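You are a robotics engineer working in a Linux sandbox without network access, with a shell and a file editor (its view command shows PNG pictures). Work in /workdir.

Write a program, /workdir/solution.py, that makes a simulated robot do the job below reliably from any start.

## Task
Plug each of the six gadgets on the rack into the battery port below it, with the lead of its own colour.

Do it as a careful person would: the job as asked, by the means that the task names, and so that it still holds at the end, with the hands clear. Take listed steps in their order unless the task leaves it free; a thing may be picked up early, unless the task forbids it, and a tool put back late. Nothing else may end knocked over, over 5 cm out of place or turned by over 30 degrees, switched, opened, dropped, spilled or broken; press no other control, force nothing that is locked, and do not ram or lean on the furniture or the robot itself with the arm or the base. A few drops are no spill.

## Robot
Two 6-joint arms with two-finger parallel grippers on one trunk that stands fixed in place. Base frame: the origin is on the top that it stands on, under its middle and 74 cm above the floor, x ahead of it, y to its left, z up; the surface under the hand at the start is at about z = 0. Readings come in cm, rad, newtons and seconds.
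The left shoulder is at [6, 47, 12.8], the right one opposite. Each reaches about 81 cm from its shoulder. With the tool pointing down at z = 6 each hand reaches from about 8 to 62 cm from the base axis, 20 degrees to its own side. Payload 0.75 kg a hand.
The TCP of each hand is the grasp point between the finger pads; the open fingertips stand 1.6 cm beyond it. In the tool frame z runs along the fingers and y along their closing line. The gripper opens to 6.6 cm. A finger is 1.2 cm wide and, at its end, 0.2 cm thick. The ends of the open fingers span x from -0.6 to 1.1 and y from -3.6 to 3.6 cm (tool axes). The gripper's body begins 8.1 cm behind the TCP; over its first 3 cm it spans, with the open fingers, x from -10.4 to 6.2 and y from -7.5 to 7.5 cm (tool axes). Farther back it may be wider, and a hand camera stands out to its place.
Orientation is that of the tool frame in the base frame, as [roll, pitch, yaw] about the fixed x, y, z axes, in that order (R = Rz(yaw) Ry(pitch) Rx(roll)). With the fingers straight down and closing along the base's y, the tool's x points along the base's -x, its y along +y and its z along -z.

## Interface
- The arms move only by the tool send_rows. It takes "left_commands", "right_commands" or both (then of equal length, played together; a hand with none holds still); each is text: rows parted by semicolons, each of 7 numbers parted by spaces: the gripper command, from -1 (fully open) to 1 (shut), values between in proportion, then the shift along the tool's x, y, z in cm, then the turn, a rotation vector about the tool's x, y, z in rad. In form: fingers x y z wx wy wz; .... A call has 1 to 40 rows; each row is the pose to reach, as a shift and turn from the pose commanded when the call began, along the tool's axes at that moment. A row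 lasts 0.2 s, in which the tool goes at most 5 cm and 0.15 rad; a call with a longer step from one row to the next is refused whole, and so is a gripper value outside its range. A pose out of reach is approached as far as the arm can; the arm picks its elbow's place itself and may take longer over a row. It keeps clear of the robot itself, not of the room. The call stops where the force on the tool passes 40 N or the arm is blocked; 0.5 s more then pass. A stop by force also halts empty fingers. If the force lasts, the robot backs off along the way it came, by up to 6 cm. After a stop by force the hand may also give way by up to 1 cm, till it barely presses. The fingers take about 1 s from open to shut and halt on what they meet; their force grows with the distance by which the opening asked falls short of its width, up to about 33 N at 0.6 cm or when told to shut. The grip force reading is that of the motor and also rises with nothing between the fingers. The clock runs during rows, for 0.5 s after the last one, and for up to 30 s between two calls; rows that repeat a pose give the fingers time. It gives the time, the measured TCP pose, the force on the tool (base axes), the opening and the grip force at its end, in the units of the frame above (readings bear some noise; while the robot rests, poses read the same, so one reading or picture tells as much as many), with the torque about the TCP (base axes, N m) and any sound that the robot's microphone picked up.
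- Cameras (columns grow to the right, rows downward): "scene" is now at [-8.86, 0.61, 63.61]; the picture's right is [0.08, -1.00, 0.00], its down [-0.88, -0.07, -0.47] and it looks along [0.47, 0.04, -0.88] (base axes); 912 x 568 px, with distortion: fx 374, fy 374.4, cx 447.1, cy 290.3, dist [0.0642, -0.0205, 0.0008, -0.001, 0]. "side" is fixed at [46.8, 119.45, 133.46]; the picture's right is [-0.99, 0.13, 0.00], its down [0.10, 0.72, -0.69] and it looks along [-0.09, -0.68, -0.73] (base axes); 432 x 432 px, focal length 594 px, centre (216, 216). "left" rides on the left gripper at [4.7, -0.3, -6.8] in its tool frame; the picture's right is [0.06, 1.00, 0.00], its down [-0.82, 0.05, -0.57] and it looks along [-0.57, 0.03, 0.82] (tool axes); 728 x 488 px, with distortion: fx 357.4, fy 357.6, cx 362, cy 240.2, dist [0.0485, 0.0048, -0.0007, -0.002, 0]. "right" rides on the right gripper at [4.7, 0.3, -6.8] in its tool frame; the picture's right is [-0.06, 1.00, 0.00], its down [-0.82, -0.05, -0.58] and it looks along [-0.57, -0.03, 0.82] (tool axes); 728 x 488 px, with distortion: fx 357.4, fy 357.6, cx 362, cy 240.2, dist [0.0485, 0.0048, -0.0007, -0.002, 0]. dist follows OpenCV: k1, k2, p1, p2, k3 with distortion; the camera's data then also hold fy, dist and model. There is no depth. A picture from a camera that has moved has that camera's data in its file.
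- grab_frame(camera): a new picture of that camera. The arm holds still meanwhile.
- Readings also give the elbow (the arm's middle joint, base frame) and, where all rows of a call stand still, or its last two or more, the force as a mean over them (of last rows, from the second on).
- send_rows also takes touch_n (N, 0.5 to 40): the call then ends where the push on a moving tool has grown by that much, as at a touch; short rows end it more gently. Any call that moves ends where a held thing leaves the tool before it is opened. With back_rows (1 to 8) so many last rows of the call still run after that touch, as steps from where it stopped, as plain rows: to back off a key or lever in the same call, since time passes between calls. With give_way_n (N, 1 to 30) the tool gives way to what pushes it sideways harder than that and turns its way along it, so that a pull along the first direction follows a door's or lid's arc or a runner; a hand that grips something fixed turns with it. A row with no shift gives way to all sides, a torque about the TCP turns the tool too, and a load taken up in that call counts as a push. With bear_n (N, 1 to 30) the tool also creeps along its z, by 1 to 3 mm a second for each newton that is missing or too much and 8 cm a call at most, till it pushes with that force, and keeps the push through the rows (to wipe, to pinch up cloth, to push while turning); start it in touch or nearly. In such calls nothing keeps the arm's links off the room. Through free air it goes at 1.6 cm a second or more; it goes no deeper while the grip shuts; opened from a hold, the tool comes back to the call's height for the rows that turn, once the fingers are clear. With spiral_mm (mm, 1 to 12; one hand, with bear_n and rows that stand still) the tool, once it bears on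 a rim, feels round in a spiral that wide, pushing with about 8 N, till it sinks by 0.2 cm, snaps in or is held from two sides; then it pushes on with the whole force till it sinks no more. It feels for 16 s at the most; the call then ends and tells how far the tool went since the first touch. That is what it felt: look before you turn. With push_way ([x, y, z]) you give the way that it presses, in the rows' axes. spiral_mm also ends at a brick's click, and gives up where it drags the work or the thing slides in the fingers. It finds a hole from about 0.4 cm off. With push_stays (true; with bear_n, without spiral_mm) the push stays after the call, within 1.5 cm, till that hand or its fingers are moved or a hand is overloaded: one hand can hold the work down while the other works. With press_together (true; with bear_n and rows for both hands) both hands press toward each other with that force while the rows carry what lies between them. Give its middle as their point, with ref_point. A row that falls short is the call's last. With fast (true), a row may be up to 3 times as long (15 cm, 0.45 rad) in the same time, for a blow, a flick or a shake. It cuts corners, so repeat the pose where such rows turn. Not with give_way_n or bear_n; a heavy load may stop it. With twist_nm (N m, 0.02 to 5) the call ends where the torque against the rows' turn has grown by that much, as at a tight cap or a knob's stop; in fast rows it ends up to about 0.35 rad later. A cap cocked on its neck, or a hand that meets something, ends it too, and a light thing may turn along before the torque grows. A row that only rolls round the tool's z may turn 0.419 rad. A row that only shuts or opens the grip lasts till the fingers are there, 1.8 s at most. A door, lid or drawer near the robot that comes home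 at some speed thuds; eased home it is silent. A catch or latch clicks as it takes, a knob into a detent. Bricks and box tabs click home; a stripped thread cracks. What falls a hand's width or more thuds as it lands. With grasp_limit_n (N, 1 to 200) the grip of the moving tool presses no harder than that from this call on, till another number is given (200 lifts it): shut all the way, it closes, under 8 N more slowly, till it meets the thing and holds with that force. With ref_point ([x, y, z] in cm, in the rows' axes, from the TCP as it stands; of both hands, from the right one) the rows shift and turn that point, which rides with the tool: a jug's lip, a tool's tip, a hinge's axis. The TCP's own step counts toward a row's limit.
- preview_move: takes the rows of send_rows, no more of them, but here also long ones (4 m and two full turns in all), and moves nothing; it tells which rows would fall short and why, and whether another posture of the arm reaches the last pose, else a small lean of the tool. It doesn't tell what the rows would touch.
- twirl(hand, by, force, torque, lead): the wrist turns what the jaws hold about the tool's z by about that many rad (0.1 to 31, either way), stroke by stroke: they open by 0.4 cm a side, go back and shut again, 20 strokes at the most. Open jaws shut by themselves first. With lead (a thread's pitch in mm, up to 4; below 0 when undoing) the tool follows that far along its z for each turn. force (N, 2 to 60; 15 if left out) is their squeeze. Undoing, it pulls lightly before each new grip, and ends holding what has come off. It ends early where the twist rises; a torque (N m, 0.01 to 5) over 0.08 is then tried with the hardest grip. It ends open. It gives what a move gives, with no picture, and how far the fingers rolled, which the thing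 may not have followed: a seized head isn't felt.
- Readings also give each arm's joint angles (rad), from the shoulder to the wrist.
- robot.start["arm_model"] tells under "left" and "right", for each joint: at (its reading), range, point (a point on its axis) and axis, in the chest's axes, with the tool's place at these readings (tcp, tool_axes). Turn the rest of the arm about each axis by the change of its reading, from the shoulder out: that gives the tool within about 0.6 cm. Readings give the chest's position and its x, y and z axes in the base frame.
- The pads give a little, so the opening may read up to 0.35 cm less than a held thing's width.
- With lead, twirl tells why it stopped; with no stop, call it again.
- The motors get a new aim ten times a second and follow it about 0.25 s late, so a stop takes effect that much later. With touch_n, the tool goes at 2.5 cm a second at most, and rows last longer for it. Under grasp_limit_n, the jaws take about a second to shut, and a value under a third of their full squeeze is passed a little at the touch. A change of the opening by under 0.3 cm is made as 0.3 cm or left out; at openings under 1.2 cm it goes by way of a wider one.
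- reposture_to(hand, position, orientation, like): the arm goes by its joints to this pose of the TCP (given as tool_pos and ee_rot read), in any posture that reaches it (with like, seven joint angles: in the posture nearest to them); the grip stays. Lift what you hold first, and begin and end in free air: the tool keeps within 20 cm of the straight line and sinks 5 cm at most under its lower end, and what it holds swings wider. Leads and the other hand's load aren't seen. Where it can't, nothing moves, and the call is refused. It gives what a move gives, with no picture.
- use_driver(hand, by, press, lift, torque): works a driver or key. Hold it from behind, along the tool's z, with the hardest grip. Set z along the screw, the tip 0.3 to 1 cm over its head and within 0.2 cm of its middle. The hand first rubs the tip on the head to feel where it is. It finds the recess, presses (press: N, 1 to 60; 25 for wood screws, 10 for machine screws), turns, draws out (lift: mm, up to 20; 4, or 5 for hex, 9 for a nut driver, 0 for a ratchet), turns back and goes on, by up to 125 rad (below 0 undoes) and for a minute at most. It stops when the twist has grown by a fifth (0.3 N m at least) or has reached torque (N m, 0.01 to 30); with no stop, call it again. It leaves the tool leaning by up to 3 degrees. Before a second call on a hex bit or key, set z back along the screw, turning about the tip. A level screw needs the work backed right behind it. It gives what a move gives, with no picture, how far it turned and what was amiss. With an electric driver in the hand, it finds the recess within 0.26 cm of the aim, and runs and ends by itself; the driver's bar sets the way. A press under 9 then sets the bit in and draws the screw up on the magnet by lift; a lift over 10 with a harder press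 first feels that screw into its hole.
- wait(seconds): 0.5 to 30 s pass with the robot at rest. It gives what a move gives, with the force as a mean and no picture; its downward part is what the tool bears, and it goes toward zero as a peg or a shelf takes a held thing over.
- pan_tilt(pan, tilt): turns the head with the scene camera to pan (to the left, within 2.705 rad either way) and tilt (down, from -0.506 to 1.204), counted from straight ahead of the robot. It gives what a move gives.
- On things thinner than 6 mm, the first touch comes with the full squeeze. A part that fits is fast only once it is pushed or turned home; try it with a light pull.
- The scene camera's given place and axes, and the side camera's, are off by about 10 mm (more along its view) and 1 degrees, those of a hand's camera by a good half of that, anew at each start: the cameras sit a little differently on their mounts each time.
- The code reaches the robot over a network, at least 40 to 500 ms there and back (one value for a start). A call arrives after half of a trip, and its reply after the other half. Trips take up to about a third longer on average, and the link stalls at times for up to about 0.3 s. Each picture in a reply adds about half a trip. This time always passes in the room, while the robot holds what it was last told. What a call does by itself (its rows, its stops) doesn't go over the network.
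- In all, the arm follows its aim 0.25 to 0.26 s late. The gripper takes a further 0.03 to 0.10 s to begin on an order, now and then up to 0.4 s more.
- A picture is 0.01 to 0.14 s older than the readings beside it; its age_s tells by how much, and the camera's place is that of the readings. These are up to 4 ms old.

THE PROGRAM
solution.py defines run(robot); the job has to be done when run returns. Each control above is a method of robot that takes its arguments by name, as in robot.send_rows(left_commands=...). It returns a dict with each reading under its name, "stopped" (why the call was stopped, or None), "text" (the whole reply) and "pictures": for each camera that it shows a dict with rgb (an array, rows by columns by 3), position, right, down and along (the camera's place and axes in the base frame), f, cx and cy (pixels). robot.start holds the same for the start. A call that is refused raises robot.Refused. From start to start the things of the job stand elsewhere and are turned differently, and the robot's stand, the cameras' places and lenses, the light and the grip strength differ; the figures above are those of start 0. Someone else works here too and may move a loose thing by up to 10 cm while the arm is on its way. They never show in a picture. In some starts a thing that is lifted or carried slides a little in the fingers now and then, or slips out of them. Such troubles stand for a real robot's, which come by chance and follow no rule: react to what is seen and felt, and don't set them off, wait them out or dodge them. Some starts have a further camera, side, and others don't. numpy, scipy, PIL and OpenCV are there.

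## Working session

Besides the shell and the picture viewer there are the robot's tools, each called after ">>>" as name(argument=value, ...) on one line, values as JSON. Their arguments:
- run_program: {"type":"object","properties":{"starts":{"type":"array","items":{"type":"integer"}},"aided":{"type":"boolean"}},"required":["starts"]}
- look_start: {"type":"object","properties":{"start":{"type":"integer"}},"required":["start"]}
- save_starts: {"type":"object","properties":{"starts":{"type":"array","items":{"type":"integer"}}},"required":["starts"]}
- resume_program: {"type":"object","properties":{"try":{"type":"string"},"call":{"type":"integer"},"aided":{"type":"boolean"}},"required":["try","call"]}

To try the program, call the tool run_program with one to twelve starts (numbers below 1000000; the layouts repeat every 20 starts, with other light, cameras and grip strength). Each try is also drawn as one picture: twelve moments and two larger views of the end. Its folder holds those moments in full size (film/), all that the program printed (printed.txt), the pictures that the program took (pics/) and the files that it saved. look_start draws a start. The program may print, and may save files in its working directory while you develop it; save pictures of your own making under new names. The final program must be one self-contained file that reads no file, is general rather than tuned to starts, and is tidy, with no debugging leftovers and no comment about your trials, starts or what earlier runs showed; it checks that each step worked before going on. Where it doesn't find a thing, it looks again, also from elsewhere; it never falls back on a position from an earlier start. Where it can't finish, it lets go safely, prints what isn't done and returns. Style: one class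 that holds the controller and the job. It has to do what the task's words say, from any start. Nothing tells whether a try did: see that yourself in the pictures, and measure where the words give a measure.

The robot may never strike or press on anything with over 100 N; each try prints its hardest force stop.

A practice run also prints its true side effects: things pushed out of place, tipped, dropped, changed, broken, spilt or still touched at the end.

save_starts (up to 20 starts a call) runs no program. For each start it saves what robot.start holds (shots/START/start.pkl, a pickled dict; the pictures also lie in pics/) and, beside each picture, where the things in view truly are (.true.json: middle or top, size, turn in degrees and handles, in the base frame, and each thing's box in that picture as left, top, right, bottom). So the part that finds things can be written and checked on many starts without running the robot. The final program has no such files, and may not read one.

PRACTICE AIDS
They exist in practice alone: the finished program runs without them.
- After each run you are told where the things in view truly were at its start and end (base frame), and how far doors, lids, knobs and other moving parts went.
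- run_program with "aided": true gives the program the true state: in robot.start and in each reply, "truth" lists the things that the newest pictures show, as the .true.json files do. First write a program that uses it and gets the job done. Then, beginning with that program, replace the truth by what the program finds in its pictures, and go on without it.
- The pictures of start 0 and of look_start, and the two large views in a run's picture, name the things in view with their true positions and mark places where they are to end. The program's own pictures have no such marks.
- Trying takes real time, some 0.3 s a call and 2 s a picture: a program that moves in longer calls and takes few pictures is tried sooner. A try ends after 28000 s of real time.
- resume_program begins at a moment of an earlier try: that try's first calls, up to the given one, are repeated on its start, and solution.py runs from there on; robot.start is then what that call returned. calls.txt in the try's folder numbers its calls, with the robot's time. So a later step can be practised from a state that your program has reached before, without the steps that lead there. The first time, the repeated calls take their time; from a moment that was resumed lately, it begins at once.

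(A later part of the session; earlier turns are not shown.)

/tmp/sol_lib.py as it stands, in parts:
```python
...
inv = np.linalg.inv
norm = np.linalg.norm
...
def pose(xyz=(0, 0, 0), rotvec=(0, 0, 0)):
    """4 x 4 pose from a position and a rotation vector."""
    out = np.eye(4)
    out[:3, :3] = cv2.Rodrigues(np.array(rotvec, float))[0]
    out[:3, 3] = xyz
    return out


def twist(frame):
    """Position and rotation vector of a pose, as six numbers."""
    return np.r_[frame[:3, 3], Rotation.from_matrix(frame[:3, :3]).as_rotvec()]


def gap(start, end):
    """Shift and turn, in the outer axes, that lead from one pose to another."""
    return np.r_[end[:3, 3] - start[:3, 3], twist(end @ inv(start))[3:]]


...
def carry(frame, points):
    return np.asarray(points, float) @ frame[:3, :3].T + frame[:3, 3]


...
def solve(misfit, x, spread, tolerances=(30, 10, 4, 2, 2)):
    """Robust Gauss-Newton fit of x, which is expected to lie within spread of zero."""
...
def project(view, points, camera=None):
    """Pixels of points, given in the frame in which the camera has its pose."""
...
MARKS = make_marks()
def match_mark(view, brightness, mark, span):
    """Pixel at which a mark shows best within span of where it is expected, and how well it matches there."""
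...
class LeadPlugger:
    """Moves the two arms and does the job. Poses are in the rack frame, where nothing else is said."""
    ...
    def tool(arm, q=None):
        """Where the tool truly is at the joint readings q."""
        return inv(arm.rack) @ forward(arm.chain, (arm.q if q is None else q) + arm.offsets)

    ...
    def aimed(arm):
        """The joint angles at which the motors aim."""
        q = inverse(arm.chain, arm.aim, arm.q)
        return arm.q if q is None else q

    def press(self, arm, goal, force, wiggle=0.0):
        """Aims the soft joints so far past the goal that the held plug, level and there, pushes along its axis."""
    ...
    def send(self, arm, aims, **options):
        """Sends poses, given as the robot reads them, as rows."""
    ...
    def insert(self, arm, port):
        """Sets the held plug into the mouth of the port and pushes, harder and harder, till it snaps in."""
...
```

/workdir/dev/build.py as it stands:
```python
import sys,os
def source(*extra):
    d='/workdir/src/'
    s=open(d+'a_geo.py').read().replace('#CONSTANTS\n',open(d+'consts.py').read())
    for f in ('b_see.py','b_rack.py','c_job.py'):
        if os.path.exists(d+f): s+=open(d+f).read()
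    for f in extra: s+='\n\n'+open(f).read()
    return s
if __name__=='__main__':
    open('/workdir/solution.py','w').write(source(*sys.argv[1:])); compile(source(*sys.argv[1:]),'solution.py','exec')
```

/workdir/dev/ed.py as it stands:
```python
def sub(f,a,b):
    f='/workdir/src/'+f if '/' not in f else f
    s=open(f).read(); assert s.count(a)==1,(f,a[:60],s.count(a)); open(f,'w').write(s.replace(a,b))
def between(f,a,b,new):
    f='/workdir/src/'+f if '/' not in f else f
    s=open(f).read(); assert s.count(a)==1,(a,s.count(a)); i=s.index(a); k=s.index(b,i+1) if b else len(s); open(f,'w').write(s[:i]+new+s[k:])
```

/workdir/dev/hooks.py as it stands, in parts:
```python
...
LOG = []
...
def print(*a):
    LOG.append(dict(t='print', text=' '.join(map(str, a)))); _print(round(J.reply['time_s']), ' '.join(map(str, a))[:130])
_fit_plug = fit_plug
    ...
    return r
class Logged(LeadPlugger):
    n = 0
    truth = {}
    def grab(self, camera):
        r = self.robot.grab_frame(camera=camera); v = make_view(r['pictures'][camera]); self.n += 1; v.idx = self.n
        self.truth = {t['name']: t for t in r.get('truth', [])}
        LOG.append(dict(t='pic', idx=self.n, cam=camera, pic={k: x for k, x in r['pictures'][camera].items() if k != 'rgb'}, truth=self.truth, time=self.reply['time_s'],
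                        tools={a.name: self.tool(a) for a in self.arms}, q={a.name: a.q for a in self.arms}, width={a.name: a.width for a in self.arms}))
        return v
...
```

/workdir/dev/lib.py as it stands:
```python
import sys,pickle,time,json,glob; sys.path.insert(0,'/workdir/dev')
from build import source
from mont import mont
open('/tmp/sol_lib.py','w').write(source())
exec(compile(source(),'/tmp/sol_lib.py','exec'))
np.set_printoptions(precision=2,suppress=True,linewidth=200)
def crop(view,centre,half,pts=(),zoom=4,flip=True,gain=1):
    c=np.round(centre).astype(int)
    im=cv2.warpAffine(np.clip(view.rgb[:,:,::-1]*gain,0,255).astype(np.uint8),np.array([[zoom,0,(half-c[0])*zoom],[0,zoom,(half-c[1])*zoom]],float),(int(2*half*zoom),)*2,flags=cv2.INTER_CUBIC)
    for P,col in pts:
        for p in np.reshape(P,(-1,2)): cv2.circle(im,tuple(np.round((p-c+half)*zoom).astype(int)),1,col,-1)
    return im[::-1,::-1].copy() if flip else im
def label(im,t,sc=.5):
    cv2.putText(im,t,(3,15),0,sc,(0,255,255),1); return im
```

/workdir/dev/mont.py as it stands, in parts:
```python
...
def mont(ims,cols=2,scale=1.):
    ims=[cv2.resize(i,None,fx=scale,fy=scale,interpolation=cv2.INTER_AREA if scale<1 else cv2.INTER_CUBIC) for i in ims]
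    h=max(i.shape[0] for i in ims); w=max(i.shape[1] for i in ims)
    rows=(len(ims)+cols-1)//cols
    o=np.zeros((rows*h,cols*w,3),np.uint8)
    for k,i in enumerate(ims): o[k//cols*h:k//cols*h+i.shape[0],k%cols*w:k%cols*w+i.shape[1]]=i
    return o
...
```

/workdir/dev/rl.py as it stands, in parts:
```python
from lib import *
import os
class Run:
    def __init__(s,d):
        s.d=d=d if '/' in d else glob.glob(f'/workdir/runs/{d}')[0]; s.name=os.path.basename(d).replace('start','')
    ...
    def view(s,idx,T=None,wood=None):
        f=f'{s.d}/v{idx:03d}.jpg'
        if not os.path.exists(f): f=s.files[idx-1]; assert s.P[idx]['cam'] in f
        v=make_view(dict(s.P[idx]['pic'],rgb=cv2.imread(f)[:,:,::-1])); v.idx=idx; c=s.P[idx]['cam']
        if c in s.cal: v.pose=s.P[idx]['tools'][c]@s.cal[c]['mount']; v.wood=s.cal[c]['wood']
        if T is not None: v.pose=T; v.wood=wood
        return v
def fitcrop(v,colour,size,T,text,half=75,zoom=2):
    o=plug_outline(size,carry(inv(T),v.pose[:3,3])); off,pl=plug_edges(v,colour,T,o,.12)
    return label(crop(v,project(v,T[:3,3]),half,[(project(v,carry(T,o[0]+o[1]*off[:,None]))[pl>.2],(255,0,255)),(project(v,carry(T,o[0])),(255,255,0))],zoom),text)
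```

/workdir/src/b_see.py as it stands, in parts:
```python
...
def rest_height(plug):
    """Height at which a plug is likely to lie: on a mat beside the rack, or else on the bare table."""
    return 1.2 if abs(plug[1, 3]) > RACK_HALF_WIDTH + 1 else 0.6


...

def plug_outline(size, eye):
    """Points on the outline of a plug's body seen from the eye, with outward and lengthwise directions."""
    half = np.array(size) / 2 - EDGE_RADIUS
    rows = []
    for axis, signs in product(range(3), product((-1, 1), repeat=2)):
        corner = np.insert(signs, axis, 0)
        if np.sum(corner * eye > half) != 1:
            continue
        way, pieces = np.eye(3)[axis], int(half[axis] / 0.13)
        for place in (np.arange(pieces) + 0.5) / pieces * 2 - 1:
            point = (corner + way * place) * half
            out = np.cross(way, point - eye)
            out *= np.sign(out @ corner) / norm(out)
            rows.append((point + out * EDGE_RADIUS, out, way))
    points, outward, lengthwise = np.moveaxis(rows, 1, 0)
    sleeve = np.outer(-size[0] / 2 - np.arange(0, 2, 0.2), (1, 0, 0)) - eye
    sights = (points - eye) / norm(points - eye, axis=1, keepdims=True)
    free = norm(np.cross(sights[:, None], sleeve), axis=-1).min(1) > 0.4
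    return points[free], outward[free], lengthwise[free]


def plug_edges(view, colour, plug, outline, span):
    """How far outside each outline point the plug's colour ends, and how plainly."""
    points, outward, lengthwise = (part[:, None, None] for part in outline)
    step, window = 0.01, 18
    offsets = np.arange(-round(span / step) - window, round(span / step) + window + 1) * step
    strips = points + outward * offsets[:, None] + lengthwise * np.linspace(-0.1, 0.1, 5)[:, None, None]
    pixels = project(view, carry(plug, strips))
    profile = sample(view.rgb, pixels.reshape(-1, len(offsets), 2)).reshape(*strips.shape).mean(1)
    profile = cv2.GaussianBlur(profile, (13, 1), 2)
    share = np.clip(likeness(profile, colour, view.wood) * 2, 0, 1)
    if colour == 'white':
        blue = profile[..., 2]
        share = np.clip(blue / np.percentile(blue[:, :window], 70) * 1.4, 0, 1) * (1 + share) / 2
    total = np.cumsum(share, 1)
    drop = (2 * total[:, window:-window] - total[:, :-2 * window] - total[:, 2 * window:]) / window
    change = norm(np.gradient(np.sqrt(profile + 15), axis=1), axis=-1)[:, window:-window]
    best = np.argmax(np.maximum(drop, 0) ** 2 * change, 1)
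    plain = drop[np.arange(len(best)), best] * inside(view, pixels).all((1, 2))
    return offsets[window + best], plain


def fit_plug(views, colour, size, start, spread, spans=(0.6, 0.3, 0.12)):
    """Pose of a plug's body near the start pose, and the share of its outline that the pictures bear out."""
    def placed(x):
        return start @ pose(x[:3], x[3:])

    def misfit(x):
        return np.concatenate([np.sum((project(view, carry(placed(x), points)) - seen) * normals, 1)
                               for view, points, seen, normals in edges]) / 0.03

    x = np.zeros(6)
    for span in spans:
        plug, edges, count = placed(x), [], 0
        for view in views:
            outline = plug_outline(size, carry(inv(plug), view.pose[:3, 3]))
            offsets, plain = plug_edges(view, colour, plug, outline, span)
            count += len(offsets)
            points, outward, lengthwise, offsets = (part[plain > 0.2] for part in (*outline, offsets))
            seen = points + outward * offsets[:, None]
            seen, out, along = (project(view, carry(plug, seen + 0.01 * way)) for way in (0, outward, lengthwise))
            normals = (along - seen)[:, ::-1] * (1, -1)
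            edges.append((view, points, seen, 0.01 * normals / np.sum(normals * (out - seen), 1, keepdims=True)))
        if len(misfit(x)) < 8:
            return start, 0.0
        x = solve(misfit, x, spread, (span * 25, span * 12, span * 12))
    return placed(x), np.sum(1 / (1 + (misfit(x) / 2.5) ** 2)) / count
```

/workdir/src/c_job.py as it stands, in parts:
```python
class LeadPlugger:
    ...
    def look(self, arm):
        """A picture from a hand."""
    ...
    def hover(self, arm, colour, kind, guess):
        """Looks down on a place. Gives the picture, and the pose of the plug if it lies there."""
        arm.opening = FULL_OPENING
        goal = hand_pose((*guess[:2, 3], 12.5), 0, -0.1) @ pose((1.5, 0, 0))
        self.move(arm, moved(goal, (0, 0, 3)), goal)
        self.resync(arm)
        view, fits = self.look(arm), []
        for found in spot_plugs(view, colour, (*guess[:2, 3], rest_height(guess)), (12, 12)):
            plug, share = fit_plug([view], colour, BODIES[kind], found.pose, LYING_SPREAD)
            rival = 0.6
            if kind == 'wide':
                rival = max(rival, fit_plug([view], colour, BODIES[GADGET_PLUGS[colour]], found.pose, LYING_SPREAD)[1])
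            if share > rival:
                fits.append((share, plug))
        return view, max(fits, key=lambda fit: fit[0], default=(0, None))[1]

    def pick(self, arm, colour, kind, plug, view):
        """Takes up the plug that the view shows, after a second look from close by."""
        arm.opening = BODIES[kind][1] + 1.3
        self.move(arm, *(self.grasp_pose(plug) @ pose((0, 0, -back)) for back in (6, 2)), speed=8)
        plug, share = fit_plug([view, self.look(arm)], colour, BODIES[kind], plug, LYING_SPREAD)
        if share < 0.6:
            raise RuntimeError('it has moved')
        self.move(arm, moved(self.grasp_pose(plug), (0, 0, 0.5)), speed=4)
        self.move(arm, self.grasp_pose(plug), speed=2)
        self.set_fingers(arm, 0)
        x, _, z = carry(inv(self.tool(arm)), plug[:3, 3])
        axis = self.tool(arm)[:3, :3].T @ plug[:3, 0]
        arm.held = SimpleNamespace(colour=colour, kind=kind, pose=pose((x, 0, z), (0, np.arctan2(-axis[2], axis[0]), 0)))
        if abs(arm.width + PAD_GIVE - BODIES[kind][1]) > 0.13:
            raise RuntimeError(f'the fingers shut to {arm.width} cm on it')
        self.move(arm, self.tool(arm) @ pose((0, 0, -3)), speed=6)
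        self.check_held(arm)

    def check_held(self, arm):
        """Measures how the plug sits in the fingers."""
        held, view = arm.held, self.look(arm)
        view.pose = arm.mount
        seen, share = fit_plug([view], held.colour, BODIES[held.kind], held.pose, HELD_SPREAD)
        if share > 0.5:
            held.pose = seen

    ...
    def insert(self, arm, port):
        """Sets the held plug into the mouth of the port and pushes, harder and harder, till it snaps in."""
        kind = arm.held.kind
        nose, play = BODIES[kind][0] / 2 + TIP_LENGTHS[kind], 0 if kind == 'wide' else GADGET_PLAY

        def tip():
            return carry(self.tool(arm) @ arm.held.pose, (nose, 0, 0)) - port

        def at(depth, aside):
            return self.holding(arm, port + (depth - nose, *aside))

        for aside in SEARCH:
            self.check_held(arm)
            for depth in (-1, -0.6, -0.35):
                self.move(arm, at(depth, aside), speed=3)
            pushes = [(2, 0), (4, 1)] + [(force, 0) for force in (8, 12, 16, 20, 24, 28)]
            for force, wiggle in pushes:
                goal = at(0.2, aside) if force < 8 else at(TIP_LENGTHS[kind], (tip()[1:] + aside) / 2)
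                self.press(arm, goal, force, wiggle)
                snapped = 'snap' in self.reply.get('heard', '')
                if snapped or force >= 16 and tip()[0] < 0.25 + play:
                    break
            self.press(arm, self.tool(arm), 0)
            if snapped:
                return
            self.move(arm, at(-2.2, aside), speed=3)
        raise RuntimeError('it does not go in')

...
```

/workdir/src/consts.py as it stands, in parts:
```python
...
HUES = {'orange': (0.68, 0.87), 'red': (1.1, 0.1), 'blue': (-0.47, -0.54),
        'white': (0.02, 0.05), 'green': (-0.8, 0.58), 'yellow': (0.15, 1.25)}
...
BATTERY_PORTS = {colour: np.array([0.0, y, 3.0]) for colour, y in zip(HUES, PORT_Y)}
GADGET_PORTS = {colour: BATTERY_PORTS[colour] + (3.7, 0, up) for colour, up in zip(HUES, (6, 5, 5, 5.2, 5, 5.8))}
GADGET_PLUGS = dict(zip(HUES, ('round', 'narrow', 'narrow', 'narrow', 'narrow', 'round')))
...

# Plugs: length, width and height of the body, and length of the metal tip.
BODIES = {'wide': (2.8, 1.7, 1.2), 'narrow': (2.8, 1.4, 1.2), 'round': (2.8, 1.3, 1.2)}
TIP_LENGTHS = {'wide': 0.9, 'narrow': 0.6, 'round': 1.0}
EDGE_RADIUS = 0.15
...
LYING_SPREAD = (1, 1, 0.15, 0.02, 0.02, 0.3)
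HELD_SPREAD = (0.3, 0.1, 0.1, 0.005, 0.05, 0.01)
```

```bash
cd /workdir && cat > dev/calls.py <<'E'
from rl import *
R=Run(sys.argv[1]); t0,t1=float(sys.argv[2]),float(sys.argv[3]); t=0
f=lambda a,n=2:' '.join(f'{x:.{n}f}' for x in a)
for l in R.L:
    t=l.get('time',l.get('reply',{}).get('time_s',t))
    if l['t']=='step': st=l
    if not t0<=t<=t1: continue
    if l['t']=='pic': print('   pic',l['idx'],l['cam'])
    if l['t']=='step': print('STEP',l['colour'],l['kind'])
    if l['t']=='print': print('PRINT',l['text'][:300])
    if l['t']=='over': print('   rack',f(twist(l['rack'])[[0,1,5]],3))
    if l['t']=='fit': print('   fit',l['by'],l['size'][1:],f(twist(l['pose'])),'share %.2f'%l['share'])
    if l['t']=='send':
        r=l['reply'];h=l['arm']; p=l['tool'][:3,3]
        if l['by']=='insert': p=carry(l['tool']@l['held'],(1.4+TIP_LENGTHS[st['kind']],0,0))-(BATTERY_PORTS if st['kind']=='wide' else GADGET_PORTS)[st['colour']]
        print(r['time_s'],h[0],l['by'],l.get('force',''),f(p),'| err '+f(gap(l['goal'],l['tool'])[:3]) if 'goal' in l and 'force' not in l else '','| F',f(r[h+'_contact_force'],0),'w',r[h+'_width'],l['q'] if len(sys.argv)>4 else '',r.get('heard',''),(r['stopped'] or '')[:70])
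E
cat > dev/steps.py <<'E'
from rl import *
f=lambda a,n=2:' '.join(f'{x:.{n}f}' for x in a)
def steps(R):
    S=[]
    for l in R.L:
        if l['t']=='step': S.append(dict(l,L=[]))
        elif S: S[-1]['L'].append(l)
    return S
def tipof(l,s): return carry(l['tool']@l['held'],(1.4+TIP_LENGTHS[s['kind']],0,0))-(BATTERY_PORTS if s['kind']=='wide' else GADGET_PORTS)[s['colour']]
if __name__=='__main__':
  for d in sorted(glob.glob('/workdir/runs/'+sys.argv[1])):
    R=Run(d); print(R.name,[(l['arm'][0],round(float(l['rms']),2)) for l in R.L if l['t']=='cal'])
    for s in steps(R):
        o=f"{s['time']:.0f} {s['colour'][:3]} {s['kind'][0]}"
        for l in s['L']:
            if l['t']=='fit' and l['by']=='pick':
                p=twist(l['pose']); o+=f" pick {p[0]:.1f} {p[1]-BATTERY_PORTS[s['colour']][1]*(s['kind']!='wide'):.1f} z{p[2]:.2f} a{p[5]:.2f} s{l['share']:.2f}"
            if l['t']=='fit' and l['by']=='check_held': o+=f" h{l['share']:.1f}"
            if l['t']=='send' and l['reply'].get('heard'): o+=f" | {l['arm'][0]} {l['reply']['heard']} {l.get('force')} "+(f(tipof(l,s)) if l['held'] is not None else '')
            if l['t']=='print': o+=' !'+l['text'][-25:]
        print(o)
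E
python3 dev/steps.py '009*'
```

```text
009_0 [('l', 0.53), ('r', 0.66)]
57 red w pick 13.6 -34.8 z1.34 a0.03 s0.88 h1.0 pick -6.3 6.3 z0.54 a-0.23 s0.81 h1.0 h0.9 | l snap 12 0.82 0.01 -0.07
145 yel w pick 13.4 -28.7 z1.21 a0.03 s0.87 h1.0 h0.9 | r snap 16 0.85 -0.04 -0.01
196 yel r pick -12.5 -4.1 z0.49 a-0.36 s0.92 h1.0 h1.0 | r snap 12 1.01 -0.06 -0.07
225 gre w pick 9.5 34.6 z0.88 a0.04 s0.82 h0.9 pick -6.4 -5.9 z0.56 a-0.14 s0.89 h1.0 h1.0 | r snap 12 0.79 -0.07 -0.09
315 gre n pick -11.3 -2.3 z0.44 a-0.00 s0.93 h0.9 h0.9 | r snap 12 0.73 -0.16 -0.10
344 whi w pick 13.7 -40.9 z1.47 a0.02 s0.84 h0.8 h0.8 | r snap 16 0.88 -0.06 0.16
399 whi n pick -12.1 -3.1 z0.68 a-0.17 s0.92 h0.9 h0.7 | r snap 16 0.75 -0.09 -0.03
431 blu w pick 9.2 40.7 z1.00 a0.04 s0.84 h0.9 h1.0 | l snap 16 0.94 0.03 -0.08
486 blu n pick -12.6 -4.2 z0.51 a-0.31 s0.97 h0.9 h0.9 | l snap 16 0.87 0.04 -0.19
518 red n pick -13.6 -4.3 z0.49 a-0.49 s0.95 h1.0 h0.9 h0.9 | l snap 12 0.69 0.09 -0.12
565 ora w pick 9.9 28.5 z0.79 a0.04 s0.68 h0.9 h0.9 | l snap 16 0.88 0.02 -0.10
616 ora r pick -12.2 -3.1 z0.71 a-0.26 s0.75 h0.9 h0.8 | l snap 20 1.26 0.04 -0.00 !x gadgets are plugged in.
009_11 [('l', 0.97), ('r', 0.42)]
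65 red w pick 20.4 -32.9 z1.11 a0.08 s0.54 !d wide plug: it has moved
76 red w pick 20.4 -32.9 z1.04 a0.05 s0.66 h1.0 pick -6.3 12.1 z0.80 a-0.22 s0.90 h0.9 h0.9 | l snap 20 0.87 -0.03 0.00 !e is now the measured one !e is now the measured one !e plug, yellow round plug
009_18 [('l', 0.49), ('r', 0.57)]
54 red w pick 9.6 -31.9 z1.18 a0.06 s0.85 h0.9 pick -6.1 8.2 z0.69 a-0.19 s0.88 h0.9 h0.9 | l snap 16 0.78 -0.05 -0.04
142 yel w pick 9.3 -25.8 z1.22 a0.07 s0.84 h0.9 h0.9 h1.0 | r snap 16 0.82 0.04 0.06
208 yel r pick -13.0 -4.4 z0.55 a-0.45 s0.88 h1.0 h1.0 | r snap 16 1.11 0.02 -0.12
239 gre w pick 12.5 36.8 z1.18 a-0.08 s0.89 h0.9 pick -6.2 -1.9 z0.49 a-0.07 s0.93 h0.9 h1.0 | r snap 16 0.84 0.02 -0.05
329 gre n pick -11.1 -2.2 z0.38 a0.07 s0.96 h0.9 h0.8 | r snap 16 0.80 -0.02 -0.12
359 whi w pick 10.0 -38.0 z1.34 a0.06 s0.81 h0.8 h0.9 h0.9 | r snap 12 0.82 0.04 0.15
426 whi n pick -12.2 -3.3 z0.57 a-0.20 s0.86 h0.9 h0.8 | r snap 12 0.74 0.02 0.04
455 blu w pick 13.0 42.9 z1.15 a-0.08 s0.88 h0.9 h1.0 | l snap 16 0.95 -0.08 -0.02
510 blu n pick -12.9 -5.2 z0.55 a-0.38 s0.97 h0.9 h0.9 | l snap 16 0.79 -0.02 -0.13
541 red n pick -13.4 -4.6 z0.56 a-0.45 s0.94 h0.9 h0.8 | l snap 16 0.80 0.03 -0.13
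573 ora w !t show in the left camera
596 ora w !t show in the left camera
620 ora w !t show in the left camera !e plug, orange round plug
009_2 [('l', 0.65), ('r', 0.49)]
57 yel w pick 8.3 -28.1 z1.27 a-0.15 s0.84 h1.0 h1.0 | r snap 12 0.85 0.03 -0.05
103 yel r pick -12.9 -4.2 z0.55 a-0.41 s0.94 h0.9 h1.0 | r snap 12 1.07 -0.00 0.01
132 gre w pick 14.4 37.3 z1.02 a-0.01 s0.76 h0.9 pick -6.1 8.1 z0.64 a-0.08 s0.85 h0.9 h1.0 | r snap 12 0.95 0.01 0.04
221 gre n pick -12.7 -3.1 z0.28 a-0.31 s0.90 h0.9 h0.9 | r snap 20 0.79 -0.01 -0.04
253 whi w pick 6.5 -40.2 z1.57 a-0.13 s0.80 h0.8 h0.8 h0.8 | r snap 16 0.89 0.07 0.15
320 whi n pick -12.4 -3.5 z0.49 a-0.26 s0.84 h0.9 h0.7 | r snap 12 0.63 -0.01 0.03
349 blu w pick 14.4 43.4 z1.04 a-0.02 s0.79 h0.9 pick -6.2 8.0 z0.70 a-0.06 s0.87 h1.0 h1.0 | r snap 16 0.92 0.07 -0.04
440 blu n pick -11.1 -2.3 z0.59 a0.01 s0.93 h0.9 h0.9 h0.9 h0.9 | r snap 12 0.64 -0.02 -0.08
503 red w pick 7.3 -34.2 z1.37 a-0.16 s0.88 h1.0 h1.0 | r snap 16 0.88 0.11 -0.02
557 red n pick -11.6 -3.4 z0.38 a-0.18 s0.89 h0.9 h0.9 | l snap 16 0.76 0.07 -0.22 !e is now the measured one !e is now the measured one !und plug, red narrow plug
```

```bash
cd /workdir && python3 dev/calls.py 009_start11 150 400; python3 dev/calls.py 009_start2 580 600;  python3 dev/calls.py 009_start18 0 600 | grep rack
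```

```text
154.2 l bring  -4.97 11.93 4.42 | err -0.13 0.06 -0.01 | F -3 5 0 w 1.58   
   pic 28 left
   fit check_held (1.7, 1.2) 0.22 0.01 1.34 0.01 -2.76 -0.00 share 0.89
156.3 l insert  -0.86 -0.07 -0.03 | err 0.14 -0.07 -0.03 | F -1 6 1 w 1.58   
157.6 l insert  -0.66 -0.02 -0.08 | err -0.06 -0.02 -0.08 | F -2 6 0 w 1.58   
158.9 l insert  -0.34 0.00 -0.01 | err 0.01 0.01 -0.01 | F -2 6 1 w 1.58   
160.6 l insert 2 0.09 0.03 -0.02  | F -5 9 1 w 1.58   
163.4 l insert 4 0.12 0.04 -0.02  | F -5 0 -2 w 1.58   
165.3 l insert 8 0.40 -0.05 -0.05  | F -14 11 2 w 1.58   
166.9 l insert 12 0.44 -0.06 -0.04  | F -20 12 4 w 1.58   
168.6 l insert 16 0.45 -0.07 -0.05  | F -23 12 3 w 1.58   
170.6 l insert 20 0.87 -0.03 0.00  | F 1 -1 -2 w 1.58  snap stopped in row 4 (left hand): the arm was blocked; the commanded pose 
PRINT red wide plug: the left arm stopped: stopped in row 4 (left hand): the arm was blocked; the commanded pose is now the measured one
172.3 l recover  -2.23 12.04 4.62  | F -2 6 0 w 1.61   stopped in row 5 (left hand): the force on the tool passed its limit a
PRINT Cannot go on: the left arm stopped: stopped in row 5 (left hand): the force on the tool passed its limit at 40 N (the readings are from after the stop); the commanded pose is now the measured one
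PRINT Not plugged in: orange wide plug, orange round plug, red wide plug, red narrow plug, blue wide plug, blue narrow plug, white wide plug, white narrow plug, green wide plug, green narrow plug, yellow wide plug, yellow round plug
580.2 l insert  -0.30 0.09 0.00 | err 0.05 0.10 0.01 | F -5 10 -2 w 1.29   
581.6 l insert 2 0.12 0.05 -0.25  | F -10 13 -2 w 1.29   
584.5 l insert 4 0.19 0.07 0.03  | F -4 -3 1 w 1.29   
586.2 l insert 8 0.30 0.02 -0.23  | F -14 5 0 w 1.29   
587.6 l insert 12 0.36 0.01 -0.23  | F -20 10 1 w 1.29   
589.6 l insert 16 0.76 0.07 -0.22  | F -0 -0 -0 w 1.29  snap stopped in row 4 (left hand): the arm was blocked; the commanded pose 
PRINT red narrow plug: the left arm stopped: stopped in row 4 (left hand): the arm was blocked; the commanded pose is now the measured one
593.2 l recover  -8.02 10.14 4.86  | F 1 -3 6 w 1.33   stopped in row 13 (left hand): the force on the tool passed its limit 
PRINT Cannot go on: the left arm stopped: stopped in row 13 (left hand): the force on the tool passed its limit at 40 N (the readings are from after the stop); the commanded pose is now the measured one
PRINT Not plugged in: orange wide plug, orange round plug, red narrow plug
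   rack 35.351 -2.928 0.010
   rack 35.342 -2.944 0.010
   rack 35.315 -2.960 0.010
   rack 35.060 -3.083 0.011
   rack 34.980 -3.130 0.010
   rack 34.849 -3.310 0.011
   rack 34.838 -3.608 0.013
PRINT orange wide plug: the rack does not show in the left camera
   rack 34.853 -3.628 0.013
```

```bash
cd /workdir && cat > dev/tries.py <<'E'
from steps import *
for d in sorted(glob.glob('/workdir/runs/'+sys.argv[1])):
    R=Run(d)
    for s in steps(R):
        P=[l for l in s['L'] if l['t']=='send' and l['by'] in('insert','push_home')]
        st=[i for i,l in enumerate(P) if l.get('force')==2]
        if len(st)>1 or len(sys.argv)>2:
            for i in st:
                o=f"{R.name} {s['colour']} {s['kind']} {P[i]['arm'][0]}: "+f(tipof(P[i-1],s)[1:])
                for l in P[i:]:
                    if not l.get('force'): break
                    o+=f" |{l['force']}: "+f(tipof(l,s) if l['force']<12 else tipof(l,s)[:1])+l['reply'].get('heard','')
                print(o)
E
python3 dev/tries.py '009*'; python3 - <<'E'
import sys; sys.path.insert(0,'/workdir/dev')
from steps import *
R=Run('009_start2'); S=steps(R); ims=[]
for k in (4,5):
    F=[l for l in S[k]['L'] if l['t']=='fit']
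    for l in ([F[0],F[-1]]):
        v=R.view(l['views'][-1][0]); im=v.rgb[:,:,::-1].astype(np.uint8).copy()
        for m in MARKS:
            cv2.circle(im,tuple(project(v,m.at).round().astype(int)),2,(255,0,255),-1)
        ims.append(im[::-1,::-1].copy())
cv2.imwrite('/tmp/m.png',mont(ims,2))
E
```

```text
009_0 red narrow l: -0.00 -0.09 |2: 0.21 0.15 -0.04 |4: 0.22 0.15 -0.03 |8: 0.22 0.14 -0.05 |12: 0.23 |16: 0.22
009_0 red narrow l: -0.03 0.01 |2: 0.11 0.07 -0.05 |4: 0.26 0.06 0.03 |8: 0.36 0.08 -0.13 |12: 0.69snap
009_18 yellow wide r: 0.03 0.03 |2: -0.08 -0.05 -0.11 |4: 0.08 0.01 -0.05 |8: 0.16 0.04 -0.20 |12: 0.18 |16: 0.25
009_18 yellow wide r: 0.05 0.22 |2: 0.02 0.01 0.02 |4: 0.01 -0.01 0.04 |8: 0.44 0.04 0.08 |12: 0.46 |16: 0.82snap
009_18 white wide r: -0.01 -0.16 |2: -0.06 -0.05 -0.23 |4: -0.06 0.03 -0.23 |8: -0.05 0.20 -0.23 |12: -0.06 |16: -0.06
009_18 white wide r: -0.10 0.13 |2: 0.08 0.02 0.18 |4: 0.17 -0.00 0.19 |8: 0.37 0.07 0.15 |12: 0.82snap
009_2 white wide r: 0.00 -0.04 |2: 0.03 -0.07 -0.10 |4: 0.02 -0.10 -0.09 |8: 0.02 0.03 -0.24 |12: 0.02 |16: 0.00
009_2 white wide r: -0.08 0.18 |2: 0.11 -0.10 0.10 |4: 0.11 -0.09 0.09 |8: 0.47 0.03 0.17 |12: 0.53 |16: 0.89snap
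009_2 blue narrow r: 0.02 -0.08 |2: 0.09 -0.18 -0.10 |4: 0.11 -0.23 -0.06 |8: 0.11 -0.18 -0.05 |12: 0.11 |16: 0.12
009_2 blue narrow r: -0.01 0.25 |2: 0.08 -0.16 0.18 |4: 0.07 -0.14 0.20 |8: 0.07 -0.11 0.17 |12: 0.03 |16: 0.02
009_2 blue narrow r: -0.05 -0.20 |2: 0.06 -0.05 -0.09 |4: 0.16 -0.08 -0.09 |8: 0.34 0.03 -0.09 |12: 0.64snap
```

View /tmp/m.png

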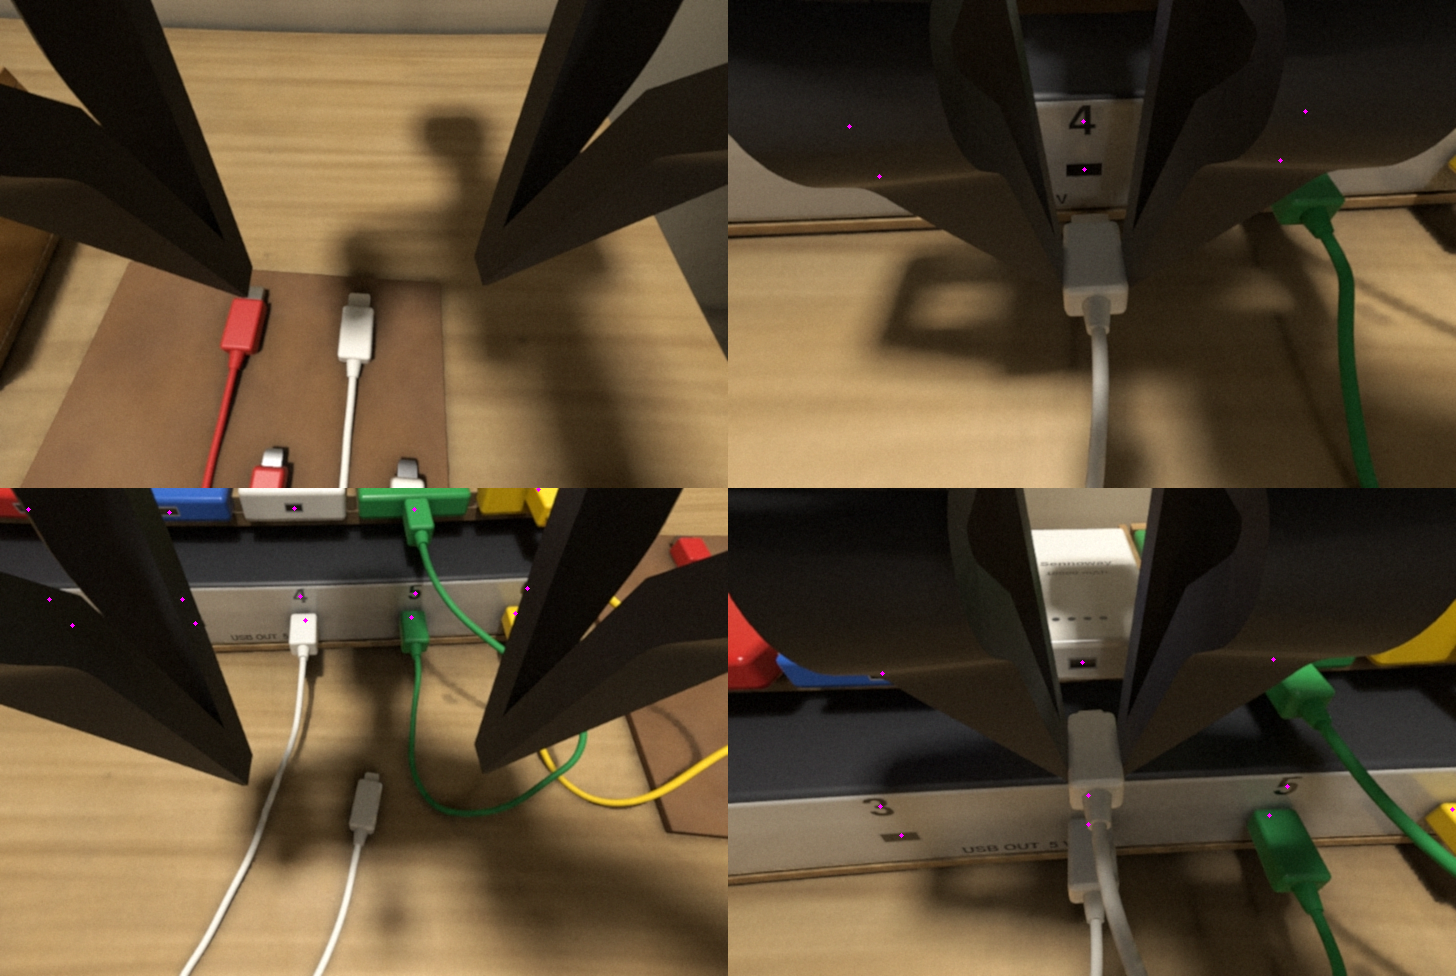

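```bash
cd /workdir && python3 - <<'E'
import sys; sys.path.insert(0,'/workdir/dev')
from steps import *
ims=[]
for d in sorted(glob.glob('/workdir/runs/009*')):
    R=Run(d)
    for s in steps(R):
        o=''
        for l in s['L']:
            if l['t']=='fit' and l['by'] in('pick','check_held'):
                P=R.P[l['views'][-1][0]]; t=P['truth'].get(f"{s['colour']} {s['kind']} plug")
                T=l['pose'] if l['by']=='pick' else P['tools'][P['cam']]@l['pose']
                if t: o+=f" {l['by'][0]}{P['cam'][0]} {T[2,3]-t['centre'][2]:+.2f}"+(f"({twist(inv(l['start'])@l['pose'])[2]:+.2f},{twist(T)[4]*57.3:+.0f}/{t['tilt']-90})" if l['by']!='pick' else '')
                if s['colour']=='white' or l['share']<.7:
                    ims.append(fitcrop(R.view(*l['views'][-1]),l['colour'],l['size'],l['pose'],f"{R.name} {l['share']:.2f}",65,2))
        if o and s['kind']=='wide': print(R.name,s['colour'][:3],s['kind'][0],o)
cv2.imwrite('/tmp/m.png',mont(ims[:18],6))
E
```

```text
009_0 red w  pr +0.14 cr +0.02(-0.08,+2/0) pl -0.16 cl -0.04(+0.15,+5/-4) cl -0.01(+0.04,+1/1)
009_0 gre w  pl -0.32 cl -0.30(+0.07,+0/0) pr -0.14 cr -0.09(+0.08,+7/-6) cr -0.06(+0.01,+0/1)
009_0 whi w  pr +0.27 cr +0.16(-0.11,-5/0) cr +0.05(-0.05,-2/-5)
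009_0 blu w  pl -0.20 cl -0.24(-0.03,+1/0) cl -0.04(+0.06,+1/1)
009_0 ora w  pl -0.41 cl -0.40(+0.38,-2/0) cl -0.18(+0.10,+1/-2)
009_11 red w  pr -0.09
009_11 red w  pr -0.16 cr -0.15(+0.10,-0/0) pl +0.00 cl -0.13(-0.04,+9/-9) cl +0.09(+0.10,+2/0)
009_18 red w  pr -0.02 cr +0.05(+0.02,+3/0) pl -0.01 cl -0.03(+0.03,+6/-6) cl +0.01(+0.08,-1/3)
009_18 gre w  pl -0.02 cl -0.05(-0.03,+2/0) pr -0.21 cr -0.05(+0.15,+5/-4) cr +0.06(+0.04,-2/7)
009_18 whi w  pr +0.14 cr +0.09(-0.03,-2/0) cr +0.14(-0.01,-1/-2) cr +0.08(-0.06,+2/-3)
009_18 blu w  pl -0.05 cl -0.06(-0.00,+1/0) cl +0.04(+0.07,+1/1)
009_2 gre w  pl -0.18 cl -0.20(+0.02,-0/0) pr -0.06 cr -0.16(+0.02,+7/-6) cr -0.10(+0.03,+0/1)
009_2 whi w  pr +0.37 cr +0.20(-0.16,-5/0) cr +0.04(-0.09,-2/-5) cr +0.02(-0.06,-1/-7)
009_2 blu w  pl -0.16 cl -0.07(+0.06,+0/0) pr +0.00 cr -0.11(-0.03,+6/-5) cr +0.06(+0.04,+1/1)
009_2 red w  pr +0.17 cr -0.00(-0.16,+1/0) cr +0.01(+0.06,+1/1)
```

View /tmp/m.png

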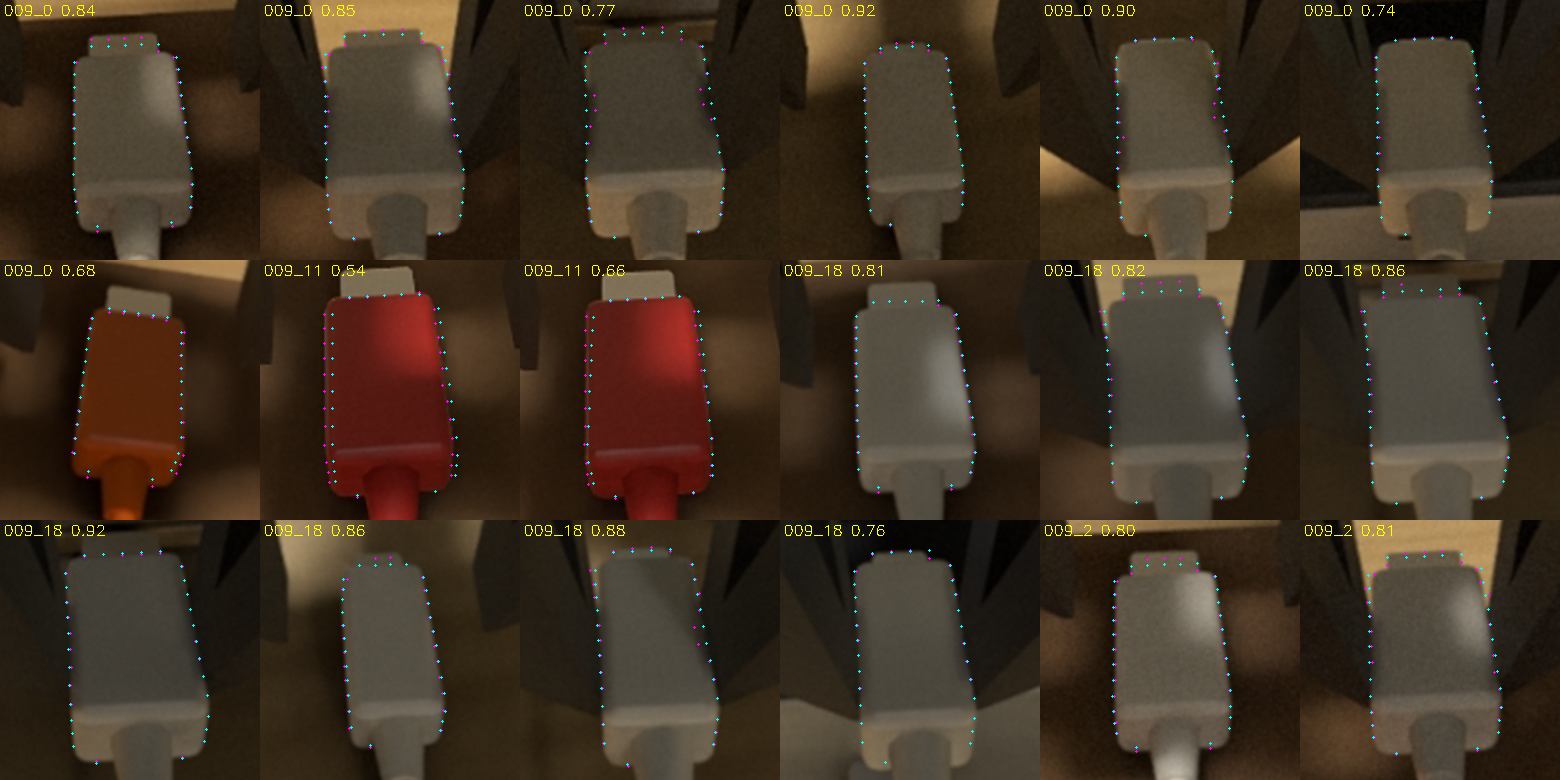

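```bash
cd /workdir && cat > /tmp/e.py <<'E'
import sys; sys.path.insert(0,'/workdir/dev')
from ed import *
between('b_see.py',"def plug_outline(","def plug_edges(",'''def plug_outline(size, eye, tip=None):
    """Points on the outline of a plug's body seen from the eye, with outward and lengthwise directions.

    If the size of the metal tip is given, that counts as part of the body.
    """
    half = np.array(size) / 2 - EDGE_RADIUS
    rows = []
    for axis, signs in product(range(3), product((-1, 1), repeat=2)):
        corner = np.insert(signs, axis, 0)
        if np.sum(corner * eye > half) != 1:
            continue
        way, pieces = np.eye(3)[axis], int(half[axis] / (0.13, 0.08, 0.13)[axis])
        for place in (np.arange(pieces) + 0.5) / pieces * 2 - 1:
            point = (corner + way * place) * half
            out = np.cross(way, point - eye)
            out *= np.sign(out @ corner) / norm(out)
            point += out * EDGE_RADIUS
            if tip and corner[0] > 0 and axis == 1:
                end = np.array([size[0] / 2 + tip[0], place * tip[1] * 0.4, corner[2] * tip[2] / 2])
                point = end if (end - point) @ out > 0 else point
            rows.append((point, out, way))
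    points, outward, lengthwise = np.moveaxis(rows, 1, 0)
    sleeve = np.outer(-size[0] / 2 - np.arange(0, 2, 0.2), (1, 0, 0)) - eye
    sights = (points - eye) / norm(points - eye, axis=1, keepdims=True)
    free = norm(np.cross(sights[:, None], sleeve), axis=-1).min(1) > 0.4
    return points[free], outward[free], lengthwise[free]


''')
between('b_see.py',"def fit_plug(",None,'''def fit_plug(view, colour, kind, start, spread):
    """Pose of a plug near the start pose, and the share of its outline that the picture bears out."""
    def placed(x):
        return start @ pose(x[:3], x[3:])

    def misfit(x):
        return np.sum((project(view, carry(placed(x), points)) - seen) * normals, 1) / 0.03

    x = np.zeros(6)
    for span in (0.6, 0.3, 0.12):
        plug = placed(x)
        outline = plug_outline(BODIES[kind], carry(inv(plug), view.pose[:3, 3]), colour == 'white' and TIPS[kind])
        offsets, plain = plug_edges(view, colour, plug, outline, span)
        points, outward, lengthwise, offsets = (part[plain > 0.2] for part in (*outline, offsets))
        if len(points) < 8:
            return start, 0.0
        edge = points + outward * offsets[:, None]
        seen, out, along = (project(view, carry(plug, edge + 0.01 * way)) for way in (0, outward, lengthwise))
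        normals = (along - seen)[:, ::-1] * (1, -1)
        normals *= 0.01 / np.sum(normals * (out - seen), 1, keepdims=True)
        x = solve(misfit, x, spread, (span * 25, span * 12, span * 12))
    return placed(x), np.sum(1 / (1 + (misfit(x) / 2.5) ** 2)) / len(plain)
''')
sub('consts.py',"TIP_LENGTHS = {'wide': 0.9, 'narrow': 0.6, 'round': 1.0}","TIPS = {'wide': (0.9, 1.2, 0.45), 'narrow': (0.6, 0.83, 0.25), 'round': (1.0, 0.55, 0.55)}")
sub('consts.py',"length, width and height of the body, and length of the metal tip.","length, width and height of the body and of the metal tip.")
s=open('/workdir/src/c_job.py').read()
s=s.replace('TIP_LENGTHS[kind]','TIPS[kind][0]').replace("fit_plug([view], colour, BODIES[kind],","fit_plug(view, colour, kind,").replace("fit_plug([view], colour, BODIES[GADGET_PLUGS[colour]],","fit_plug(view, colour, GADGET_PLUGS[colour],").replace("fit_plug([view, self.look(arm)], colour, BODIES[kind],","fit_plug(self.look(arm), colour, kind,").replace("fit_plug([view], held.colour, BODIES[held.kind],","fit_plug(view, held.colour, held.kind,")
open('/workdir/src/c_job.py','w').write(s)
between('/workdir/dev/hooks.py',"def fit_plug(","class Logged",'''def fit_plug(v, colour, kind, start, spread, *a, **k):
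    r = _fit_plug(v, colour, kind, start, spread, *a, **k)
    LOG.append(dict(t='fit', views=[(v.idx, v.pose, v.wood)], colour=colour, size=BODIES[kind], start=start, spread=spread, pose=r[0], share=r[1], by=[f.name for f in traceback.extract_stack()[:-1] if f.name[0] != '<'][-1]))
    return r
''')
sub('/workdir/dev/rl.py',"o=plug_outline(size,carry(inv(T),v.pose[:3,3]))","o=plug_outline(size,carry(inv(T),v.pose[:3,3]),colour=='white' and TIPS[KIND[size]])")
sub('/workdir/dev/rl.py',"import os\n","import os\nKIND={v:k for k,v in BODIES.items()}; TIP_LENGTHS={k:v[0] for k,v in TIPS.items()}\n")
E
python3 /tmp/e.py; python3 - <<'E'
import sys; sys.path.insert(0,'/workdir/dev')
from steps import *
ims=[];D=[]
for d in sorted(glob.glob('/workdir/runs/009*')):
    R=Run(d)
    for s in steps(R):
        o='';held=None
        for l in s['L']:
            if l['t']=='fit' and l['by']=='pick':
                st=l['start'].copy(); st[2,3]=rest_height(st)
                plug,sh=fit_plug(R.view(*l['views'][-1]),s['colour'],s['kind'],st,LYING_SPREAD); o+=f' z {plug[2,3]-st[2,3]:+.2f} s{sh:.2f}'; held=None
            if l['t']=='send' and l['by']=='pick' and held is None and l['reply'][l['arm']+'_width']<2:
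                x,_,z=carry(inv(l['tool']),plug[:3,3]); ax=l['tool'][:3,:3].T@plug[:3,0]; held=pose((x,0,z),(0,np.arctan2(-ax[2],ax[0]),0))
            if l['t']=='fit' and l['by']=='check_held':
                idx=l['views'][-1][0]; held,sh=fit_plug(R.view(*l['views'][-1]),s['colour'],s['kind'],held,HELD_SPREAD)
            if l['t']=='send' and l.get('force')==0 and tipof(l,s)[0]>.55:
                v=R.view(idx); m=MARKS[list(HUES).index(s['colour'])*3+(s['kind']=='wide')]
                px,q=match_mark(v,v.rgb.max(2),m,.8); P=project(v,m.at+np.diag((0,1,1))*.1); off=np.linalg.solve((P[1:]-P[0]).T,px-P[0])*.1
                t=tipof(dict(l,held=held),s); D.append((*off,*t,s['kind']=='wide'))
                print(R.name,s['colour'][:3],s['kind'][0],o,f'h{sh:.2f} m{q:.2f}',f(off),'seat',f(t))
D=np.array(D)
for w in (0,1):
    E=D[D[:,5]==w]; print(w,E.mean(0),E.std(0),np.corrcoef(E[:,0],E[:,3])[0,1],np.corrcoef(E[:,1],E[:,4])[0,1],(E[:,3:5]-E[:,:2]).std(0))
E
```

```text
009_0 red w  z +0.11 s0.98 z +0.08 s0.88 h0.93 m0.97 0.01 -0.02 seat 0.80 0.02 -0.06
009_0 yel w  z +0.01 s0.98 h0.95 m0.95 0.00 -0.06 seat 0.85 0.04 0.01
009_0 yel r  z -0.03 s0.97 h0.98 m0.94 -0.03 -0.11 seat 1.03 -0.00 -0.14
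009_0 gre w  z -0.07 s0.96 z -0.01 s0.89 h0.97 m0.90 0.00 -0.03 seat 0.94 0.02 -0.10
009_0 gre n  z -0.09 s0.96 h0.94 m0.62 -0.03 -0.06 seat 0.73 -0.03 -0.15
009_0 whi w  z +0.08 s0.98 h0.89 m0.98 0.01 0.00 seat 0.86 0.00 -0.28
009_0 whi n  z -0.00 s0.99 h0.68 m0.89 -0.03 -0.04 seat 0.44 0.04 0.14
009_0 blu w  z -0.07 s0.96 h0.96 m0.99 0.04 -0.00 seat 0.89 0.04 -0.06
009_0 blu n  z -0.03 s0.96 h0.93 m0.85 0.02 -0.07 seat 0.84 0.03 -0.19
009_0 red n  z +0.02 s0.93 h0.87 m0.00 0.00 0.00 seat 0.76 0.12 -0.12
009_0 ora w  z -0.17 s0.94 h0.88 m0.98 0.02 -0.06 seat 0.84 0.03 -0.07
009_0 ora r  z -0.03 s0.94 h0.85 m0.97 0.01 -0.10 seat 1.28 -0.03 0.01
009_18 red w  z -0.02 s0.97 z +0.02 s0.92 h0.93 m0.98 -0.01 -0.01 seat 0.80 0.01 -0.05
009_18 yel w  z +0.00 s0.97 h0.99 m0.96 0.02 -0.05 seat 0.82 0.03 0.08
009_18 yel r  z +0.17 s0.96 h0.93 m0.96 -0.06 -0.07 seat 1.09 0.04 -0.15
009_18 gre w  z -0.04 s0.97 z -0.09 s0.96 h0.96 m0.95 0.01 -0.02 seat 0.85 0.03 -0.02
009_18 gre n  z -0.14 s0.96 h0.85 m0.78 -0.02 -0.05 seat 0.79 0.05 -0.12
009_18 whi w  z -0.00 s0.98 h0.98 m0.95 -0.03 -0.01 seat 0.87 0.01 0.00
009_18 whi n  z +0.07 s0.97 h0.86 m0.92 -0.03 -0.02 seat 0.87 0.09 -0.17
009_18 blu w  z +0.01 s0.98 h0.97 m0.97 -0.03 0.03 seat 0.93 -0.01 -0.01
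009_18 blu n  z -0.04 s0.99 h0.93 m0.89 -0.02 -0.02 seat 0.79 0.04 -0.15
009_18 red n  z -0.03 s0.95 h0.86 m0.94 0.03 -0.02 seat 0.81 0.05 -0.11
009_2 yel w  z +0.03 s0.97 h0.97 m0.98 0.01 -0.02 seat 0.86 -0.00 -0.04
009_2 yel r  z +0.10 s0.96 h0.94 m0.98 -0.02 -0.06 seat 1.08 -0.03 -0.05
009_2 gre w  z +0.01 s0.96 z +0.00 s0.88 h0.96 m0.96 -0.03 0.01 seat 0.97 -0.03 0.03
009_2 gre n  z -0.13 s0.97 h0.91 m0.77 -0.02 -0.05 seat 0.78 -0.04 -0.05
009_2 whi w  z +0.09 s0.98 h0.97 m0.98 -0.00 -0.03 seat 0.84 -0.03 -0.29
009_2 whi n  z +0.02 s0.99 h0.85 m0.89 -0.03 -0.06 seat 0.84 -0.12 -0.15
009_2 blu w  z +0.02 s0.96 z +0.05 s0.90 h0.96 m0.96 0.01 0.07 seat 0.95 -0.00 -0.08
009_2 blu n  z -0.08 s0.95 h0.94 m0.86 -0.13 -0.07 seat 0.71 -0.04 -0.14
009_2 red w  z +0.15 s0.95 h0.97 m0.98 0.00 0.02 seat 0.93 -0.02 -0.04
0 [-0.02 -0.05  0.86  0.01 -0.1   0.  ] [0.04 0.03 0.19 0.06 0.08 0.  ] 0.272457351088574 0.0028077001805347553 [0.06 0.09]
1 [ 0.   -0.01  0.87  0.01 -0.06  1.  ] [0.02 0.03 0.05 0.02 0.1  0.  ] 0.6481060912283729 -0.09810759467442294 [0.02 0.1 ]
```

```bash
cd /workdir && tail -3 runs/009_start11/calls.txt; cat > dev/t4.py <<'E'
np.set_printoptions(precision=3, suppress=True, linewidth=200)
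def run(robot):
    j = LeadPlugger(robot); a = j.arms[0]; a.opening = 0
    a.rack = pose(rotvec=(0, 0, -0.07)); a.held = SimpleNamespace(pose=pose((.22, 0, 1.34)))
    g = j.tool(a)
    def rep(t): print(t, j.reply['time_s'], gap(g, j.tool(a))[:3], a.force, (j.reply['stopped'] or '')[:100], [(k, v) for k, v in j.reply.items() if isinstance(v, str) and k not in ('text', 'stopped')])
    for F in (16, 18, 19, 20, 22):
        try: j.press(a, g, F); print(j.aimed(a) - a.q)
        except RuntimeError: pass
        rep(F)
    for F in (22, 26):
        j.press(a, g, 14)
        way = (inv(a.aim) @ a.read)[:3, 3]; way = -way / norm(way)
        j.send(a, [a.aim] * 10, bear_n=F, push_way=list(way)); rep(f'bear {F}')
    print(j.reply['text'][-500:])
E
python3 dev/build.py dev/t4.py
```

```text
84 168.6 s send_rows
85 170.6 s send_rows
86 172.3 s send_rows
```

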